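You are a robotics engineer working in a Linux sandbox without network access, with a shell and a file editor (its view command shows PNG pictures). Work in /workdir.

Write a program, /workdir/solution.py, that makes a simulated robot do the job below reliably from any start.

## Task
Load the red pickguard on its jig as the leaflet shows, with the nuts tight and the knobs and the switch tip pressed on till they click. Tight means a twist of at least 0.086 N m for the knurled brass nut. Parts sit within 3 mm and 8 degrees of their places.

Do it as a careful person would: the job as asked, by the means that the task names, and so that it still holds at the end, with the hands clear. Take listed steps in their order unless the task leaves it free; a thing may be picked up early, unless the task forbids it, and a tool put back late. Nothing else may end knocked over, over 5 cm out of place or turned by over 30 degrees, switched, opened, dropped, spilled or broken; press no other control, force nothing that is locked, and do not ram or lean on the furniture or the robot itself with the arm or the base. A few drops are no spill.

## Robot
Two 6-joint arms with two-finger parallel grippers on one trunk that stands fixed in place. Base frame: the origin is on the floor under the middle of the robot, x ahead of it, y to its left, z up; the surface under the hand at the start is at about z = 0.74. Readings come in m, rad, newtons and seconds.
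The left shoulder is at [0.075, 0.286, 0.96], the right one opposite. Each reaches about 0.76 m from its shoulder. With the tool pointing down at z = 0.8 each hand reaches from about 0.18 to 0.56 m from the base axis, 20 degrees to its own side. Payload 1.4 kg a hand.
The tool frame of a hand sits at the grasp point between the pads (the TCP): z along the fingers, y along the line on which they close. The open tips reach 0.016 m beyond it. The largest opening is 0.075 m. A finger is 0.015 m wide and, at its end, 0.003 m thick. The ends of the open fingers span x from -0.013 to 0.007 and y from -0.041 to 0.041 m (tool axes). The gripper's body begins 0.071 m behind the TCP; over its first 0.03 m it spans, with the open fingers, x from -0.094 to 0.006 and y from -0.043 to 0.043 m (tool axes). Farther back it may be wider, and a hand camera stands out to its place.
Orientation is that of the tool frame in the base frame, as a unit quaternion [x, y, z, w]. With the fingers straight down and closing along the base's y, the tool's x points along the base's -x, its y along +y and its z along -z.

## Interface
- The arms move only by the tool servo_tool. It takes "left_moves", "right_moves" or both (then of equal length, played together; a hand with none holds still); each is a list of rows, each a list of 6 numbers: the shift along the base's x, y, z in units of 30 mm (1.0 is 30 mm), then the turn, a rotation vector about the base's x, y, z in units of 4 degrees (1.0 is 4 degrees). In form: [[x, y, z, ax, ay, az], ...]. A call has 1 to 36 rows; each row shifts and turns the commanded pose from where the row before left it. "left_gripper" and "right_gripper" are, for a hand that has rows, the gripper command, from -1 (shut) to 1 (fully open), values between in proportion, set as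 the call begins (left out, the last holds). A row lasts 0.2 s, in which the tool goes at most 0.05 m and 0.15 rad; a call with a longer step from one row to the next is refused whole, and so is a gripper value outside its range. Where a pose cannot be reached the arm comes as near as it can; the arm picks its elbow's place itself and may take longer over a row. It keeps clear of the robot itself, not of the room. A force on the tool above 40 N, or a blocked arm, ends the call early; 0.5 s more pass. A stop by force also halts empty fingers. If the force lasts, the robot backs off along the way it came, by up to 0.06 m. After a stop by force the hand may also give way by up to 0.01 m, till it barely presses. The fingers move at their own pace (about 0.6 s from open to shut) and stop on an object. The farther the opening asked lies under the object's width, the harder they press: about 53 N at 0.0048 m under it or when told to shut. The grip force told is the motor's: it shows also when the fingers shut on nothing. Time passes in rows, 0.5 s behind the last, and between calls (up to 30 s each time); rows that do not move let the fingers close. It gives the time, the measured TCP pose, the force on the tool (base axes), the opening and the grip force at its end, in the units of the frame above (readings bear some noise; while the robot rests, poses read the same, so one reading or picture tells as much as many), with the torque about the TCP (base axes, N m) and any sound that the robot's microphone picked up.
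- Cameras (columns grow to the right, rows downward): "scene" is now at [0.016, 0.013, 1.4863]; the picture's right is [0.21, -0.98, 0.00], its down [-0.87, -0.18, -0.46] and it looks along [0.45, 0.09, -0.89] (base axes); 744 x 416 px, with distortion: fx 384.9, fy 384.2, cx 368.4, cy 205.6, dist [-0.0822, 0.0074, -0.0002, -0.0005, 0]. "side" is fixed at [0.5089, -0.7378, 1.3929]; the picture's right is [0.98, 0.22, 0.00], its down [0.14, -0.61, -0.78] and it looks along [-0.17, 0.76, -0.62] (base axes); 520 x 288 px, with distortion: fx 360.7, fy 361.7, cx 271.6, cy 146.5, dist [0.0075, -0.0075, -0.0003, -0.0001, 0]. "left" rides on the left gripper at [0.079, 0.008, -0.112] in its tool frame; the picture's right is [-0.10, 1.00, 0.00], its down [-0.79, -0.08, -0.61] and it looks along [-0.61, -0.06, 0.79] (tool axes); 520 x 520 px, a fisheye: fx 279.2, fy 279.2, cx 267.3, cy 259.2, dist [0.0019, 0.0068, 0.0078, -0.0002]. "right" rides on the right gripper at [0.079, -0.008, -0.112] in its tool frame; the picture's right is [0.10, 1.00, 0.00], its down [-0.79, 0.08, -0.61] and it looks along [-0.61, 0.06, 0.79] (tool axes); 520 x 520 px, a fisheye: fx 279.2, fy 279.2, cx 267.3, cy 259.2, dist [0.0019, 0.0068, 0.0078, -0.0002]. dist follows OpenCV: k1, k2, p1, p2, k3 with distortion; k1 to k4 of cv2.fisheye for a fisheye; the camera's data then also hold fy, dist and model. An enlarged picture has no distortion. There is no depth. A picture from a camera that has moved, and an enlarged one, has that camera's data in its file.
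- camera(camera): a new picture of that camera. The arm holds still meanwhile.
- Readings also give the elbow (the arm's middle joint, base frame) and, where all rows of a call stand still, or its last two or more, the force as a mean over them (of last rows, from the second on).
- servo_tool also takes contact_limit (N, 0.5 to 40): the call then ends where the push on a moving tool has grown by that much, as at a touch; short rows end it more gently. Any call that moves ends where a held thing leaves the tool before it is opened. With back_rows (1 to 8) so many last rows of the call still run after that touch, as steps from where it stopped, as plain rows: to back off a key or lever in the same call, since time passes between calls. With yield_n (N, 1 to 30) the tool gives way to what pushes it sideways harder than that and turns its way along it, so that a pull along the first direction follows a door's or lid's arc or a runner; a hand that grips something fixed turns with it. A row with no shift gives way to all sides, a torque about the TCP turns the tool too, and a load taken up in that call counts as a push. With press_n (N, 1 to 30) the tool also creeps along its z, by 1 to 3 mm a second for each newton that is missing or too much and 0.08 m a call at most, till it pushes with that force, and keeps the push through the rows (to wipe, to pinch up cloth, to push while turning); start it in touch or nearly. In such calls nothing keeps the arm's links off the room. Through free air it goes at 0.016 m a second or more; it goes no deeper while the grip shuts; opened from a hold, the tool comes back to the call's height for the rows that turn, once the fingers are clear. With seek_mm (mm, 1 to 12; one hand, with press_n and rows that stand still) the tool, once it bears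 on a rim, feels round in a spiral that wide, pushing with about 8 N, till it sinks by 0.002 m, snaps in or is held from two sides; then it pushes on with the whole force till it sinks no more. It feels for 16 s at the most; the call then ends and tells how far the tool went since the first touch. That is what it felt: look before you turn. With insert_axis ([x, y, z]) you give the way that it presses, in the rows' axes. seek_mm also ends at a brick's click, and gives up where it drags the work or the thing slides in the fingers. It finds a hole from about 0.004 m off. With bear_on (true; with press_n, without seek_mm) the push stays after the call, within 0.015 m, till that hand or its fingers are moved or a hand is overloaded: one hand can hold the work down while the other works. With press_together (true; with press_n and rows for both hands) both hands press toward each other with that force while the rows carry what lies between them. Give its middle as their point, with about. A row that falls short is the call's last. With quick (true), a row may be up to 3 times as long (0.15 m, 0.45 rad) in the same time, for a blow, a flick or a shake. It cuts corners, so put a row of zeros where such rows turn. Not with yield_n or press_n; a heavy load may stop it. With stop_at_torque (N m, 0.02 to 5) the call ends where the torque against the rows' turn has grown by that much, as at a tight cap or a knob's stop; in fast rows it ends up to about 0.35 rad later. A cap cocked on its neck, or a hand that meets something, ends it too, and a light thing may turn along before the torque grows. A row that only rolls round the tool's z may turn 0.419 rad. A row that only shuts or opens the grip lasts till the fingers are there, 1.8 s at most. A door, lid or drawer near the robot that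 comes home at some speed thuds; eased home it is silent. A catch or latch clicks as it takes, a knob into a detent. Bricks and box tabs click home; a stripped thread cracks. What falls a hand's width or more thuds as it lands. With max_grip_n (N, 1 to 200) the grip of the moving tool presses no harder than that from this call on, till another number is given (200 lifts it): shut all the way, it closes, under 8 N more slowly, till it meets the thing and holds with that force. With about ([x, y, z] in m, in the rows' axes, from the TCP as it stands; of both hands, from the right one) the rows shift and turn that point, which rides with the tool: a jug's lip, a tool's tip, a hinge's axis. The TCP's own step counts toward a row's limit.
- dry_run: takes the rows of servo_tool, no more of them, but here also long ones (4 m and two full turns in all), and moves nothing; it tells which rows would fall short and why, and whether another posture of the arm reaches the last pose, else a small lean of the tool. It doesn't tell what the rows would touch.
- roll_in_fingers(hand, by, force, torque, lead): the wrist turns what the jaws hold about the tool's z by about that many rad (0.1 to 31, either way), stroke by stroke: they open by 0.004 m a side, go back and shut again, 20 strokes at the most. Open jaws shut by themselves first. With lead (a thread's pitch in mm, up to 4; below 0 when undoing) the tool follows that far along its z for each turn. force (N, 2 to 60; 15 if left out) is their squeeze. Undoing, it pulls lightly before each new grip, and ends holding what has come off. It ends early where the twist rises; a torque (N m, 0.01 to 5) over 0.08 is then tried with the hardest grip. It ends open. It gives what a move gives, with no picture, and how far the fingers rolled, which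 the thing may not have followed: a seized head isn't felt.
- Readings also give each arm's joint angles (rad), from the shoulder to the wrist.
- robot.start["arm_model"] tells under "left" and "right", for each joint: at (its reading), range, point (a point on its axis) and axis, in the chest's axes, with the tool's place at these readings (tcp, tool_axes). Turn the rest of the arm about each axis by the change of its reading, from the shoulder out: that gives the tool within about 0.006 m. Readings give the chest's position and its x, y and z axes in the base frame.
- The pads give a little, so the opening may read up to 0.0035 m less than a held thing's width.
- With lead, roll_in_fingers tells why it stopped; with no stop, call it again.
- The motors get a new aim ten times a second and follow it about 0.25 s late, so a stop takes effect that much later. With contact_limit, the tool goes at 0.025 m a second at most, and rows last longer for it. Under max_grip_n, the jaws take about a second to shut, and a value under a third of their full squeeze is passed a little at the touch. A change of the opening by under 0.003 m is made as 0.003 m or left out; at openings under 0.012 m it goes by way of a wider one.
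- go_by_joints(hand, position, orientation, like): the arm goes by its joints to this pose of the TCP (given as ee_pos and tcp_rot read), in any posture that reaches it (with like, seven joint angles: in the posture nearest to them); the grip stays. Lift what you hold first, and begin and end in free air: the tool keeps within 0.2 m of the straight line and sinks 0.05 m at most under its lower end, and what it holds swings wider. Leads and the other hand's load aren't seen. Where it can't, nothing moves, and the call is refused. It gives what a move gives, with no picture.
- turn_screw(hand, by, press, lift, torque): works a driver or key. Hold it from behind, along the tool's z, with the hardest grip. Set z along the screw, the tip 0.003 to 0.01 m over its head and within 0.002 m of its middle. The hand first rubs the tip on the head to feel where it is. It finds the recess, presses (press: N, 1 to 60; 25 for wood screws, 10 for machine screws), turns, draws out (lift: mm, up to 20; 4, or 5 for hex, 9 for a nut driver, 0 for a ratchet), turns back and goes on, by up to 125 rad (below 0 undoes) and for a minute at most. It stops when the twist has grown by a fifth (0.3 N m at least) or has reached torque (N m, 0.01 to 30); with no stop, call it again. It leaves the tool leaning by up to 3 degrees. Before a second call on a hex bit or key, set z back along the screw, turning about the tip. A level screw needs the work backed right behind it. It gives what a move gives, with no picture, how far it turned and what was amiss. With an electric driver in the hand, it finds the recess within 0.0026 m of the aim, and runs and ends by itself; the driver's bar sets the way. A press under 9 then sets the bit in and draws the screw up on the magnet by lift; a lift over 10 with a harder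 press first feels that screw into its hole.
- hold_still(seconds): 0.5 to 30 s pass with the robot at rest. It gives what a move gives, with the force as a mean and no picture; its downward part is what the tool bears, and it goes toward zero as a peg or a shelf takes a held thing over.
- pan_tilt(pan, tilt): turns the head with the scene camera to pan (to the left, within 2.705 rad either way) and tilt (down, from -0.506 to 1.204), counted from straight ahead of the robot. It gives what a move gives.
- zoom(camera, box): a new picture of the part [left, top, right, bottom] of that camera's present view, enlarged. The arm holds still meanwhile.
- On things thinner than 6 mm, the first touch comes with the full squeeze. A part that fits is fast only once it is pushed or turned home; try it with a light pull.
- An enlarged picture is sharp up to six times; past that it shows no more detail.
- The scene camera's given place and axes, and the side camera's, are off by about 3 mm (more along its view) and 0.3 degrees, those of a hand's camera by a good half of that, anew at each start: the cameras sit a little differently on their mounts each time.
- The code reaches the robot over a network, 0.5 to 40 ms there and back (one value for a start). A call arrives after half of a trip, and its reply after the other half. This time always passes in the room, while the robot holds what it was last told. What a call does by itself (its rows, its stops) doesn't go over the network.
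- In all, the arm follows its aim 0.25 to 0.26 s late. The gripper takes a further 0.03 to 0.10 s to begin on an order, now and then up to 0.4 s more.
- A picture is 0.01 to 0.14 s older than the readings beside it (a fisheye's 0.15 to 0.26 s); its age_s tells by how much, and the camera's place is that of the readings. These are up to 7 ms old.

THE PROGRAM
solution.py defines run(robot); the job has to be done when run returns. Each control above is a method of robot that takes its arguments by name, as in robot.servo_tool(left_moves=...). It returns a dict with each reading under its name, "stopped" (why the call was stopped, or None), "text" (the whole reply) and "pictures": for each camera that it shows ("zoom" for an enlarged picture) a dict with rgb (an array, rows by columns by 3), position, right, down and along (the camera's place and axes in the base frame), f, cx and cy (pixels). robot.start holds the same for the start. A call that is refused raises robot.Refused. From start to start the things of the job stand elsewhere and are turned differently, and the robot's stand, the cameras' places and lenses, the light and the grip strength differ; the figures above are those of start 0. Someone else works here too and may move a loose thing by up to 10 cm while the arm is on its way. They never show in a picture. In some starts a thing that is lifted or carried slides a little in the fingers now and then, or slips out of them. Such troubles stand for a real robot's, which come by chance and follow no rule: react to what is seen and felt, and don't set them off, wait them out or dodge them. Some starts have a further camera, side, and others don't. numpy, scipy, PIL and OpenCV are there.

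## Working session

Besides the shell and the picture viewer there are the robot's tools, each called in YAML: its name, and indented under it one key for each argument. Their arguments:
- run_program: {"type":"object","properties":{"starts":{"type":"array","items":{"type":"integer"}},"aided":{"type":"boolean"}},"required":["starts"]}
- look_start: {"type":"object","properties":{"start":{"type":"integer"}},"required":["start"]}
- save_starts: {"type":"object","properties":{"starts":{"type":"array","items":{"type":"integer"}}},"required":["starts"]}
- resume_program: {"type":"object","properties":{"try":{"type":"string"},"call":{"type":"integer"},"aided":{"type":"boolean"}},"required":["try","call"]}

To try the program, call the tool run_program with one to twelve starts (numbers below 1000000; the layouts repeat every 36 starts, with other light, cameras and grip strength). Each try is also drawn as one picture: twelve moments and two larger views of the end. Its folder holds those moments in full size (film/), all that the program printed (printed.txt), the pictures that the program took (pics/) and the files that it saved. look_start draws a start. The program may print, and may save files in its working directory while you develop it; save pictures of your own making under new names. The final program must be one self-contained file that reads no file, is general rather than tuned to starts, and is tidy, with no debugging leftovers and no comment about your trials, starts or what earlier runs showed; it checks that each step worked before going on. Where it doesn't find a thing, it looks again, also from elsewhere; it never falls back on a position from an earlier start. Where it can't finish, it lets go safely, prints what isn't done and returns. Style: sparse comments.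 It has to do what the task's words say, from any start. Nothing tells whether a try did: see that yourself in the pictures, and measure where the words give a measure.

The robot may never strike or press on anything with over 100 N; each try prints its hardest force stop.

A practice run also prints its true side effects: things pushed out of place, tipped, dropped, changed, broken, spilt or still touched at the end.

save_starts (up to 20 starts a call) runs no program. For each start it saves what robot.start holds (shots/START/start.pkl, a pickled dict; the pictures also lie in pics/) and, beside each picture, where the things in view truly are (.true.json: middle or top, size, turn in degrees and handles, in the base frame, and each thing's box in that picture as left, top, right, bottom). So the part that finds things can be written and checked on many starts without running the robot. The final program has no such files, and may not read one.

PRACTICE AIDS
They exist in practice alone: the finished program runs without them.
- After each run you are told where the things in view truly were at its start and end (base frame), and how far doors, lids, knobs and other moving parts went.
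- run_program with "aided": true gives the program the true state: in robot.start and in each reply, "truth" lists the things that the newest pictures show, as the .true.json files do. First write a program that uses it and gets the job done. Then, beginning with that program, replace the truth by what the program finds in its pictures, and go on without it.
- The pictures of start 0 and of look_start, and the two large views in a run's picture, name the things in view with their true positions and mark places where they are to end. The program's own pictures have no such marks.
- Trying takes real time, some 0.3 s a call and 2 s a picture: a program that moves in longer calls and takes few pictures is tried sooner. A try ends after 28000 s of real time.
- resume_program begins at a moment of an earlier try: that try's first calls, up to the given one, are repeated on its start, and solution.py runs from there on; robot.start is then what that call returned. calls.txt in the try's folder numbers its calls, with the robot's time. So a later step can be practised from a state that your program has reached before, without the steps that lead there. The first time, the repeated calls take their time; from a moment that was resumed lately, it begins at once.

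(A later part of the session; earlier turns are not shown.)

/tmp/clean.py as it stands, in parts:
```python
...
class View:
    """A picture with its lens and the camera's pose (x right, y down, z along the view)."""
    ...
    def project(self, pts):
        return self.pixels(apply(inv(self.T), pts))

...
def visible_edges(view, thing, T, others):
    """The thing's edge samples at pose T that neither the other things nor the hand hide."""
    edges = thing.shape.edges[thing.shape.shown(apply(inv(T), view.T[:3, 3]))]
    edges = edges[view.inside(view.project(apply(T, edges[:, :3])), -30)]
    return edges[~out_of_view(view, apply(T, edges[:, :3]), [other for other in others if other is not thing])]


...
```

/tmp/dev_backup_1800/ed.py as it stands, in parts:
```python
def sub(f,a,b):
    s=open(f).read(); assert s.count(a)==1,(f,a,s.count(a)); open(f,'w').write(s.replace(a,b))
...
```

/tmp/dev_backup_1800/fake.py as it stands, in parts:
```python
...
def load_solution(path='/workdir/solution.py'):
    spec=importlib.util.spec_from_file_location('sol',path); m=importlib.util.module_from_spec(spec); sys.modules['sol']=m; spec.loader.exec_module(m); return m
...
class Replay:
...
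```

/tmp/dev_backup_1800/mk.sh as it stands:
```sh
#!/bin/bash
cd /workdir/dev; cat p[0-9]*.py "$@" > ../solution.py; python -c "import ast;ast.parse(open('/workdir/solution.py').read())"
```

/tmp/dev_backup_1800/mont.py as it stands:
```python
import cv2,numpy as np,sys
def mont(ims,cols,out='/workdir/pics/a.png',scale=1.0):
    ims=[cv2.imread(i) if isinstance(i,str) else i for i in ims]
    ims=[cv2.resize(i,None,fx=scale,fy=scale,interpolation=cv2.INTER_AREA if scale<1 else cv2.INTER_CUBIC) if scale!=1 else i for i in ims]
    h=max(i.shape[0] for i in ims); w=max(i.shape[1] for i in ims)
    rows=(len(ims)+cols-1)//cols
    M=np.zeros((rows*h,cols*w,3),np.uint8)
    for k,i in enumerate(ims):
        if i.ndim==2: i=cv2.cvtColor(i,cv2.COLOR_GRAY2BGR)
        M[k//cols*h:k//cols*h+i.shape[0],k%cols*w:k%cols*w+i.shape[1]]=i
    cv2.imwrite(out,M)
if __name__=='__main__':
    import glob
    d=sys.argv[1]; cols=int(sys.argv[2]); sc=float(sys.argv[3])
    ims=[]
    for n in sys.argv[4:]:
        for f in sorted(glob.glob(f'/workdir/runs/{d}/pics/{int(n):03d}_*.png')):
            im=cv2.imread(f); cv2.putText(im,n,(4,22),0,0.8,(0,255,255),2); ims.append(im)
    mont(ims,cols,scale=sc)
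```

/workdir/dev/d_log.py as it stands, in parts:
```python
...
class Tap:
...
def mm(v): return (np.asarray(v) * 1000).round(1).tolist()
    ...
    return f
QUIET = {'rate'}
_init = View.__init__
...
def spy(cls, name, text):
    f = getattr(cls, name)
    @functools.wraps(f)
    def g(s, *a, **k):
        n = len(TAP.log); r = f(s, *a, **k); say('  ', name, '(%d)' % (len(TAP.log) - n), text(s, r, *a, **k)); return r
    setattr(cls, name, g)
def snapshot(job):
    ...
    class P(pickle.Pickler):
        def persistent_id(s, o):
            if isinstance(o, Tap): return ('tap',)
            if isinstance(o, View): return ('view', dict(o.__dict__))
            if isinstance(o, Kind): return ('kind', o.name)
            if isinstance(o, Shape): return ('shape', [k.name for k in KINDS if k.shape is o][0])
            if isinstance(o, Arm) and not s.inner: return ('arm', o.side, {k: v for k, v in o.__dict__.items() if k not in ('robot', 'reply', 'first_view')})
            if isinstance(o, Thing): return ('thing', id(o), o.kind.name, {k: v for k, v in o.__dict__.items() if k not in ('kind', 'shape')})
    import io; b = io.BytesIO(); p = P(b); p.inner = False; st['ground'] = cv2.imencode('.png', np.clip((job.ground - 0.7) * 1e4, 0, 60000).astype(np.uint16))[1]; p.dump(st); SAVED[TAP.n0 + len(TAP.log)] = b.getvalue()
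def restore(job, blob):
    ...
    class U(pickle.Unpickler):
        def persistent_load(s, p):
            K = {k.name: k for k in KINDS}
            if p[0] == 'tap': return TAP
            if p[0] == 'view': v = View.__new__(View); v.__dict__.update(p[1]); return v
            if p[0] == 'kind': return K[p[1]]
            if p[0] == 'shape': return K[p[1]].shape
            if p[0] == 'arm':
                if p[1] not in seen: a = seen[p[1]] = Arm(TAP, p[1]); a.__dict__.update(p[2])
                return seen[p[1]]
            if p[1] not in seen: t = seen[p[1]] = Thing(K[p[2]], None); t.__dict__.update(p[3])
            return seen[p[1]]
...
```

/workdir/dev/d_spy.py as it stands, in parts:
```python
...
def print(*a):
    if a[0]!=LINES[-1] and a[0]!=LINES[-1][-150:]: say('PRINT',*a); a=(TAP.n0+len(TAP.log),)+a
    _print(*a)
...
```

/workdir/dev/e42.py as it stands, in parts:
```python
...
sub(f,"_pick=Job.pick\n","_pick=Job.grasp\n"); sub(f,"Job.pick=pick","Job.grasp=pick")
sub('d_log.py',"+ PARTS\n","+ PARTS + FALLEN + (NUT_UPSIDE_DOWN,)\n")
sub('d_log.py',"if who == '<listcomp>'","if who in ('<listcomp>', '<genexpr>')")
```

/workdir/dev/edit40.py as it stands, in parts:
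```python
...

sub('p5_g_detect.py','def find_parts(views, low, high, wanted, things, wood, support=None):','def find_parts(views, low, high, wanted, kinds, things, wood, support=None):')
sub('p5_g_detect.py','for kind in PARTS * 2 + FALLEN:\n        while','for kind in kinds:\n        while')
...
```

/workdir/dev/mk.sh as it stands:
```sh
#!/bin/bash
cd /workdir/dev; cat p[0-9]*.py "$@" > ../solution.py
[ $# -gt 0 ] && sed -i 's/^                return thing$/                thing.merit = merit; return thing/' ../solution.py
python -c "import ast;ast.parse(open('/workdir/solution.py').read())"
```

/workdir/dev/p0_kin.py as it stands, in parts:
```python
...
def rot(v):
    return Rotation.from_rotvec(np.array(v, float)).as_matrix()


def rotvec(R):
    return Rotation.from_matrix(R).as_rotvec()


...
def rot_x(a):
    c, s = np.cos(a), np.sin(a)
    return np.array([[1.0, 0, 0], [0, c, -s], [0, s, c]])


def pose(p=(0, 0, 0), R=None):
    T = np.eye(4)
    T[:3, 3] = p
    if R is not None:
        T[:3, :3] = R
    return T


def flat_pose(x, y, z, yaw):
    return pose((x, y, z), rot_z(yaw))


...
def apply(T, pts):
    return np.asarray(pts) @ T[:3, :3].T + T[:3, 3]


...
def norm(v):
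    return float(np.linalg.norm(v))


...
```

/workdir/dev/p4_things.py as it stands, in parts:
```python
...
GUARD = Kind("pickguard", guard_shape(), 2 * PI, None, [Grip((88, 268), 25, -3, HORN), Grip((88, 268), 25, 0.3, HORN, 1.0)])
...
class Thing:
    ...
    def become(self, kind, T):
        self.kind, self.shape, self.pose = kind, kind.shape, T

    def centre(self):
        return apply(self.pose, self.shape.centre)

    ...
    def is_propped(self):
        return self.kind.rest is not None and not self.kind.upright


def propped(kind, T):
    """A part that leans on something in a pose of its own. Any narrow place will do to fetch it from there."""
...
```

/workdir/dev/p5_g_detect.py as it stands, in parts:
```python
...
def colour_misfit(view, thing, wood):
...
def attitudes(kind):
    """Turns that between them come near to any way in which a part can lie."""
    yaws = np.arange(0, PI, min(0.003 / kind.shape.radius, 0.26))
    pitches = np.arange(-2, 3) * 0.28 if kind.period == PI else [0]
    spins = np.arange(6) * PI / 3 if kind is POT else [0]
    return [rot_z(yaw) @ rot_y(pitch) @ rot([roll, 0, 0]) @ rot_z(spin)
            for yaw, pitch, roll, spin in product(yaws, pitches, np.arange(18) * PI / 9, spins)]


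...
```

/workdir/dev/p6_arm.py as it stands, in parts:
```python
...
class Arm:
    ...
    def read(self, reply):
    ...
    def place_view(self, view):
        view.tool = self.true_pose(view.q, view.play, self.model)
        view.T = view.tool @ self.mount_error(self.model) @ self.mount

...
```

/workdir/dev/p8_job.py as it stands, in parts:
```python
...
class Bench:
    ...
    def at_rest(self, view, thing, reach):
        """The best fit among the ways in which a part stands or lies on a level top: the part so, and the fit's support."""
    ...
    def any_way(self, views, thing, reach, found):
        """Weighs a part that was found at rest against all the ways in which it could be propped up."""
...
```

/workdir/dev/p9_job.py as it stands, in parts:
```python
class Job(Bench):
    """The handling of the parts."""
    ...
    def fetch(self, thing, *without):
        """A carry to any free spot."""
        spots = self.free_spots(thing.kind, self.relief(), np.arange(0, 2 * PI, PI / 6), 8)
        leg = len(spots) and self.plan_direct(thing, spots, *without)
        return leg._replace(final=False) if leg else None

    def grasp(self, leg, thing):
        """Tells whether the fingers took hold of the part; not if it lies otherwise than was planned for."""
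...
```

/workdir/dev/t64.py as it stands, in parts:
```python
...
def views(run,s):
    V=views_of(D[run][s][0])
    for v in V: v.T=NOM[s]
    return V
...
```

```bash
cd /workdir/dev; python - <<'E'
from ed import *
sub('p5_g_detect.py','rot([roll, 0, 0])','rot_x(roll)')
sub('d_log.py',"QUIET = {'rate'}","QUIET = {'rate', 'find_any_way', 'support', 'find_guard', 'resume'}")
sub('d_log.py',"return ('thing', id(o), o.kind.name, {k: v for k, v in o.__dict__.items() if k not in ('kind', 'shape')})","return ('thing', id(o), o.kind.name, {k: v for k, v in o.__dict__.items() if k not in ('kind', 'shape')}, o.kind.rest if o.is_propped() else None)")
sub('d_log.py',"t = seen[p[1]] = Thing(K[p[2]], None); t.__dict__.update(p[3])","t = seen[p[1]] = Thing(K[p[2]], None) if len(p) < 5 or p[4] is None else propped(K[p[2]], p[4]); t.__dict__.update(p[3])")
E
cat >> d_spy.py <<'E'
def tell(t): return '%s%s %s tilt %.0f'%('PROPPED ' if t.is_propped() else '',t.kind.name,mm(t.centre()),np.degrees(np.arccos(t.kind.rest[2,2])) if t.is_propped() else 0)
spy(Job,'any_way',lambda s,r,*a:'%s sup %.2f'%(tell(r[0]),r[1]))
spy(Job,'at_rest',lambda s,r,*a:'%s sup %.2f'%(tell(r[0]),r[1]))
spy(Job,'find_guard',lambda s,r,*a:[(mm(t.pose[:3,3]),np.degrees(rotvec(t.pose[:3,:3])).round(1).tolist()) for t in s.loose if t.kind is GUARD])
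E
./mk.sh d_log.py d_spy.py d_main.py; cat > off.py <<'E'
from fake import *
from mont import mont
import time
m=load_solution()
def state(run,call):
    R=Replay(run); m.TAP=m.Tap(R); m.LINES.append(''); job=m.Job(m.TAP); m.restore(job,R.d['saved'][max(k for k in R.d['saved'] if k<=call)]); return R,job
def view_at(R,job,c):
    name,kw,r=R.d['log'][c-1]; v=m.View(dict(list(r['pictures'].values())[0],rgb=cv2.imread(R.pic[c])[:,:,::-1]))
    if kw['camera']=='scene': v.T=job.scene_error@v.T; return v
    arm=job.arms[kw['camera']=='right']; arm.drift=np.eye(4)
    for n,k,r in R.d['log'][max(c-4,0):c]:
        if arm.side+'_ee_pos' in r: arm.read(r)
    v.arm,v.width,v.q,v.play=arm,arm.width,arm.q,arm.play; arm.place_view(v); return v
def drawn(v,things,others=(),size=450):
    im=cv2.resize(np.ascontiguousarray(v.rgb[:,:,::-1]),None,fx=size/v.w,fy=size/v.w,interpolation=cv2.INTER_AREA)
    for j,t in enumerate(things):
        for u in (v.project(m.apply(t.pose,m.visible_edges(v,t,t.pose,list(others))[:,:3]))+0.5)*size/v.w-0.5:
            cv2.circle(im,(int(u[0]*16),int(u[1]*16)),14,[(0,255,0),(255,0,255),(0,0,255)][j%3],-1,cv2.LINE_AA,4)
    return im
E
cat > t72.py <<'E'
from off import *
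ims=[]
for run,a,b,name,pt in (('039_start108',343,346,'cover',(0.443,-0.264)),('039_start89',157,160,'coil',(0.6,0.22))):
    R,job=state(run,a); views=[view_at(R,job,c) for c in (a,b)]
    t=min((t for t in job.loose if t.name==name),key=lambda t:m.norm(t.centre()[:2]-pt)); t.pose=m.flat_pose(pt[0]+0.02,pt[1]-0.01,0.74 if name=='cover' else 0.77,0)
    t0=time.time(); f,s=job.at_rest(views[0],t,0.05); t1=time.time(); r,s=job.any_way(views,t,0.05,f); print(t1-t0,time.time()-t1,m.colour_misfit(views[0],r,views[0].arm.wood))
    print('\n'.join(l for l in m.LINES if 'at_rest' in l or 'any_way' in l)); m.LINES.clear()
    ims+=[drawn(v,[r]) for v in views]
    t.become(r.kind,r.pose); t0=time.time(); leg=job.fetch(t); print(time.time()-t0,leg and (leg.arm.side,leg.width,leg.cost,leg.grasp.round(3).tolist()))
mont(ims,4,'/workdir/pics/a.png')
E
python t72.py
```

```text
1.13045334815979 13.556670904159546 0.044140532064100624
0 0    at_rest (0) cover [443.4, -264.2, 749.3] tilt 0 sup 0.56
0 0    at_rest (0) cover [443.3, -264.2, 750.8] tilt 0 sup 0.54
0 0    any_way (0) PROPPED cover [441.5, -262.8, 759.1] tilt 16 sup 0.74
3.1541366577148438 ('right', np.float64(0.021867309422549833), np.float64(2.5857421280323605), [[-0.966, -0.259, 0.0, 0.001], [-0.259, 0.966, 0.0, 0.0], [0.0, 0.0, -1.0, 0.023], [0.0, 0.0, 0.0, 1.0]])
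1.5889053344726562 17.867226123809814 5.783311984800905
0 0    at_rest (0) lying lying coil [601.9, 222.5, 779.1] tilt 0 sup 0.47
0 0    at_rest (0) lying lying coil [603.9, 221.5, 771.7] tilt 0 sup 0.39
0 0    any_way (0) PROPPED coil [607.9, 219.2, 774.9] tilt 126 sup 0.46
1.1202845573425293 ('left', np.float64(0.006500133274964861), np.float64(2.4797707642420552), [[0.253, -0.966, 0.054, 0.0], [-0.945, -0.259, -0.201, 0.003], [0.208, 0.0, -0.978, 0.031], [0.0, 0.0, 0.0, 1.0]])
```

View /workdir/pics/a.png

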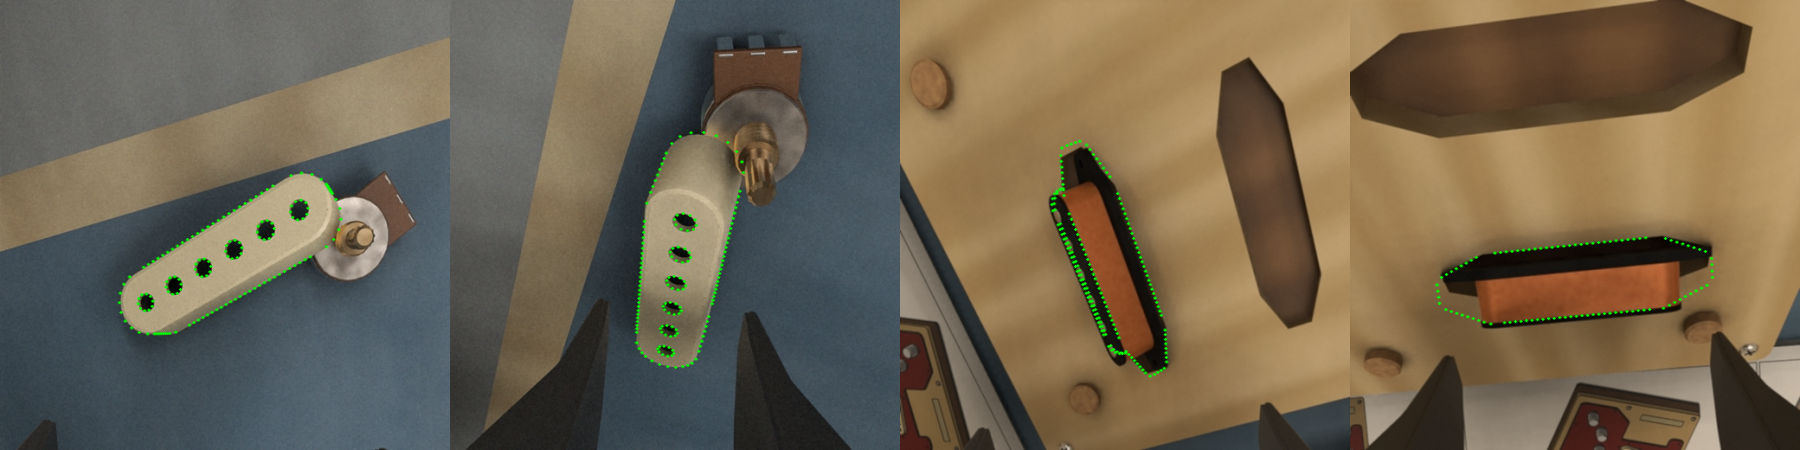

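```bash
cd /workdir/dev; ls; wc -l p*.py; cat mk.sh; cat p5_g_detect.py
```

```text
arm.pkl
armfit.py
armfit2.py
ba.pkl
ba_all.pkl
ba_all.py
ba_guard.py
ba_jig.py
ba_part.py
bak
calviews.pkl
crop.py
d_log.py
d_main.py
d_spy.py
d_sw.py
d_truth.py
d_x1.py
d_x10.py
d_x2.py
d_x3.py
d_x4.py
d_x5.py
d_x6.py
d_x7.py
d_x8.py
d_x9.py
det.pkl
e1.py
e2.py
e3.py
e4.py
e40.py
e41.py
e42.py
e43.py
e44.py
e_guard.py
ed.py
edit40.py
fake.py
fg.py
fing.py
fingerfit.pkl
guardviews.pkl
harvest.py
hv.py
ins.sh
jt.py
kin0.py
last.py
lay
lf.py
lib.py
lib.sh
logs.py
med.pkl
mk.sh
mont.py
moves.pkl
off.py
old
old038.py
p0_kin.py
p1_cam.py
p2_shape.py
p3_fit.py
p4_things.py
p5_find.py
p5_g_detect.py
p6_arm.py
p7_plan.py
p8_job.py
p9_job.py
p9z_run.py
res.py
sight.pkl
smoke.py
snap.py
st1.py
st2.py
sv.py
t1.py
t10.py
t11.py
t2.py
t20.py
t21.py
t22.py
t23.py
t24.py
t25.py
t26.py
t27.py
t28.py
t29.py
t3.py
t30.py
t31.py
t32.py
t33.py
t34.py
t35.py
t4.py
t40.py
t41.py
t42.py
t43.py
t44.py
t45.py
t46.py
t47.py
t48.py
t49.py
t5.py
t50.py
t51.py
t52.py
t53.py
t54.py
t55.py
t56.py
t57.py
t58.py
t59.py
t6.py
t60.py
t61.py
t62.py
t63.py
t64.py
t65.py
t66.py
t67.py
t67b.py
t68.py
t69.py
t7.py
t70.py
t71.py
t72.py
t8.py
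t9.py
t_kin.py
tr.sh
x1.py
x2.py
x3.py
x4.py
x5.py
x6.py
x7.py
x8.py
x_base.py
   143 p0_kin.py
    68 p1_cam.py
   141 p2_shape.py
   118 p3_fit.py
   208 p4_things.py
    71 p5_find.py
   165 p5_g_detect.py
   278 p6_arm.py
   294 p7_plan.py
   402 p8_job.py
   495 p9_job.py
    11 p9z_run.py
  2394 total
#!/bin/bash
cd /workdir/dev; cat p[0-9]*.py "$@" > ../solution.py
[ $# -gt 0 ] && sed -i 's/^                return thing$/                thing.merit = merit; return thing/' ../solution.py
python -c "import ast;ast.parse(open('/workdir/solution.py').read())"


def silhouette(view, shape, T, corner=(0, 0), size=None):
    mask = np.zeros(size or (view.h, view.w), np.uint8)
    for solid in shape.solids:
        uv = np.clip(view.project(apply(T, solid.corners)) - corner, -2e4, 2e4)
        cv2.fillConvexPoly(mask, cv2.convexHull(np.round(uv * 8).astype(np.int32)), 1, shift=3)
    return mask


def widened(mask, cells):
    return cv2.dilate(mask, cv2.getStructuringElement(cv2.MORPH_ELLIPSE, (2 * cells + 1,) * 2))


def running_median(image, reach, axis):
    pad = [(reach * (k == axis),) * 2 for k in range(3)]
    window = np.sort(np.lib.stride_tricks.sliding_window_view(np.pad(image, pad, constant_values=np.nan), 2 * reach + 1, axis))
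    return np.nan_to_num(np.take_along_axis(window, np.isfinite(window).sum(-1, keepdims=True) // 2, -1)[..., 0], nan=9.0)


def standing_out(flat, bare):
    """From 0 to 1, how unlike the bench a pixel is, whose colour runs in stripes along or across it."""
    image = tones(flat, 0.7)
    bench, gaps = np.where(bare[..., None] > 0, image, np.nan), []
    for axis, sparse in enumerate((bench[::6], bench[:, ::6])):
        usual = cv2.resize(running_median(sparse, 15, axis), (flat.w, flat.h), interpolation=cv2.INTER_NEAREST)
        gaps.append(np.linalg.norm((image - usual) * np.float32([1, 1.5, 2]), axis=-1))
    return np.clip((np.minimum(*gaps) - 0.08) / 0.2, 0, 1) * bare


def window(image, centre, half):
    return cv2.getRectSubPix(image, (2 * half + 1,) * 2, tuple(map(float, centre)))


def match_kind(flat, odd, kind, level, uv, span):
    """The best pose for this kind near a pixel of the level picture, by its edges and by the patch that it covers."""
    best, point = (1.1, None), flat.on_plane(uv, level + kind.shape.centre[2])
    half = int(1.5 * kind.shape.radius / flat.cell) + 6
    patch, tries = window(odd, uv, half + span), []
    for yaw in np.arange(0, kind.period or 0.01, min(0.003 / kind.shape.radius, 0.3)):
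        T = flat_pose(*(point - rot_z(yaw) @ kind.shape.centre)[:2], level, yaw)
        inside = silhouette(flat, kind.shape, T, uv - half, (2 * half + 1,) * 2)
        round_it = widened(inside, 5) - widened(inside, 1)
        template = (inside / max(inside.sum(), 1) - round_it / max(round_it.sum(), 1)).astype(np.float32)
        tries.append((T, cv2.matchTemplate(patch, template, cv2.TM_CCORR)))
    enough = max(0.1, max(scores.max() for _, scores in tries) - 0.25)
    for T, scores in tries:
        if scores.max() > enough:
            samples = kind.shape.edges[kind.shape.shown(apply(inv(T), flat.T[:3, 3]))]
            scores += 2 * cv2.GaussianBlur(shift_scores(flat, T, samples[::1 + len(samples) // 120], 1, span), (0, 0), 0.6)
            row, column = np.unravel_index(scores.argmax(), scores.shape)
            if scores[row, column] > best[0]:
                there = flat.on_plane(uv + [column - span, row - span], point[2])
                best = (float(scores[row, column]), shifted(T, there - point))
    return best


def wood_tone(view, jig):
    uv = view.project(apply(jig.pose, np.mgrid[-0.14:0.14:0.005, -0.1:0.1:0.005, 0:1].reshape(3, -1).T))
    return np.median(view.sample(uv[view.inside(uv)], tones(view, 0.7)), 0)


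def colour_misfit(view, thing, wood):
    inner = cv2.erode(silhouette(view, thing.shape, thing.pose), np.ones((3, 3), np.uint8)) > 0
    if not inner.any():
        return np.inf
    miss = tones(view, 0.7)[inner].mean(0) - wood - thing.kind.colour
    spread = [0.5 if miss[0] > 0 and thing.name in SHINY else 0.2, 0.045 if thing.name == TIP.name else 0.12, 0.07]
    return float(((miss / spread) ** 2).sum())


def in_view(flat, view, things, level, support):
    """The pixels of a level picture that show the bench, or the top of a support, with nothing known in front."""
    hidden = silhouette(flat, SLAB, np.eye(4))
    for thing in things:
        if support is None or (thing is not support and apply(thing.pose, thing.shape.corners)[:, 2].max() > level):
            hidden |= silhouette(flat, thing.shape, thing.pose)
    if view.tool is not None:
        pts = flat.on_plane(np.stack(np.meshgrid(np.arange(0, flat.w, 4), np.arange(0, flat.h, 4)), -1), level)
        back = inv(view.tool)
        hand = hand_hides(apply(back, view.T[:3, 3]), apply(back, pts.reshape(-1, 3)), view.width).reshape(pts.shape[:2])
        hidden |= widened(cv2.resize(hand.astype(np.uint8), (flat.w, flat.h)), 4)
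    for outline in support.shape.marks[1:] if support else ():
        cv2.fillConvexPoly(hidden, cv2.convexHull(flat.project(apply(support.pose, outline[:, :3])).round().astype(np.int32)), 1)
    bare = (1 - widened(hidden, 2)) * flat.covered
    return bare if support is None else bare * silhouette(flat, support.shape, support.pose)


def find_parts(views, low, high, wanted, kinds, things, wood, support=None):
    """Looks in pictures from one place for the parts whose names are wanted, on the bench or on top of a support."""
    level = TABLE if support is None else support.pose[2, 3] + TOPS[support.name]
    flat = level_view(views, level, np.subtract(low, 0.03), np.add(high, 0.03), 0.001)
    odd = standing_out(flat, in_view(flat, views[0], things, level, support)).astype(np.float32)
    found = []

    @cache
    def rate(name, x, y, w, h, area):
        kind, uv = next(kind for kind in PARTS + FALLEN if kind.name == name), np.array([x + w // 2, y + h // 2])
        point = flat.on_plane(uv, level)
        if area < 0.5 * (kind.shape.radius / flat.cell) ** 2 or (point[:2] < low).any() or (point[:2] > high).any():
            return 0.0, None
        score, T = match_kind(flat, odd, kind, level, uv, int(np.clip(max(w, h) / 2 - 500 * kind.shape.radius, 8, 60)))
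        if T is None:
            return 0.0, None
        thing = Thing(kind, T)
        view = max(views, key=lambda view: np.minimum(view.project(point), [view.w, view.h] - view.project(point)).min())
        fit = fit_thing(view, thing, things, world_prior(T, [0.002, 0.002, 0.0001], [0.001, 0.001, 0.08]), (4, 3, 2.5))
        thing.pose = fit.pose
        return score + 2 * fit.support - 0.25 * max(0.0, colour_misfit(flat, thing, wood) - 2), thing

    def lacking(kind):
        return wanted.count(part_name(kind)) > sum(thing.name == part_name(kind) for thing in found)

    def best_match(kind):
        solid = cv2.morphologyEx((odd > 0.5).astype(np.uint8), cv2.MORPH_OPEN, np.ones((3, 3), np.uint8))
        patches = [tuple(patch) for patch in cv2.connectedComponentsWithStats(widened(solid, 2))[2][1:]]
        for patch in sorted(patches, key=lambda patch: -rate(kind.name, *patch)[0]):
            merit, thing = rate(kind.name, *patch)
            if merit < 2.3 or thing.near(found + [other for other in things if other.kind.colour], 0.01):
                continue
            rivals = (rate(rival.name, *patch) for rival in PARTS if lacking(rival) and part_name(rival) != part_name(kind) and merit < 3.5)
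            if not any(other > merit and norm(rival.centre() - thing.centre()) < 0.012 for other, rival in rivals):
                return thing

    for kind in kinds:
        while lacking(kind) and (thing := best_match(kind)):
            found.append(thing)
            odd *= 1 - widened(silhouette(flat, thing.shape, thing.pose), 3)
    return found


def attitudes(kind):
    """Turns that between them come near to any way in which a part can lie."""
    yaws = np.arange(0, PI, min(0.003 / kind.shape.radius, 0.26))
    pitches = np.arange(-2, 3) * 0.28 if kind.period == PI else [0]
    spins = np.arange(6) * PI / 3 if kind is POT else [0]
    return [rot_z(yaw) @ rot_y(pitch) @ rot_x(roll) @ rot_z(spin)
            for yaw, pitch, roll, spin in product(yaws, pitches, np.arange(18) * PI / 9, spins)]


def find_any_way(views, kind, point, levels, reach, others):
    """A part that may lie any way round near a point, on one of these levels, from a picture from above and one from aside."""
    trial, (first, second), starts = Thing(kind, np.eye(4)), views, []
    twins = [other for other in others if other.name == kind.name]

    def outline(view, T):
        return kind.shape.edges[kind.shape.shown(apply(inv(T), view.T[:3, 3]))][::2]

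    def edges(view, T):
        return visible_edges(view, trial, T, others)

    for level, R in product(levels, attitudes(kind)):
        T = pose(np.r_[(point - R @ kind.shape.centre)[:2], level - (kind.shape.corners @ R[2]).min()], R)
        score, trial.pose = best_shift(first, [T], outline, reach, 4)
        if score > 0 and not trial.near(twins, 0.012):
            starts.append((score, trial.pose))
    fits = []
    for _, T in sorted(starts, key=lambda pair: -pair[0])[:120]:
        ray = apply(T, kind.shape.centre) - first.T[:3, 3]
        deeper = [shifted(T, dz * ray / ray[2]) for dz in np.arange(-0.012, 0.022, 0.003)]
        T = max(deeper, key=lambda T: shift_scores(second, T, outline(second, T), 4, 1).max())
        fits.append(fit_pose(views, edges, T, T, [0.005] * 3 + [0.15] * 3, (12, 8, 5, 3)))
    fits = [fit_pose(views, edges, fit.pose, fit.pose, [0.003] * 3 + [0.1] * 3, (8, 5, 3, 2.5))
            for fit in sorted(fits, key=lambda fit: -fit.support * min(fit.count, 80))[:12]]
    return [propped(kind, fit.pose) for fit in sorted(fits, key=lambda fit: -fit.support * min(fit.count, 80))[:3]]
```

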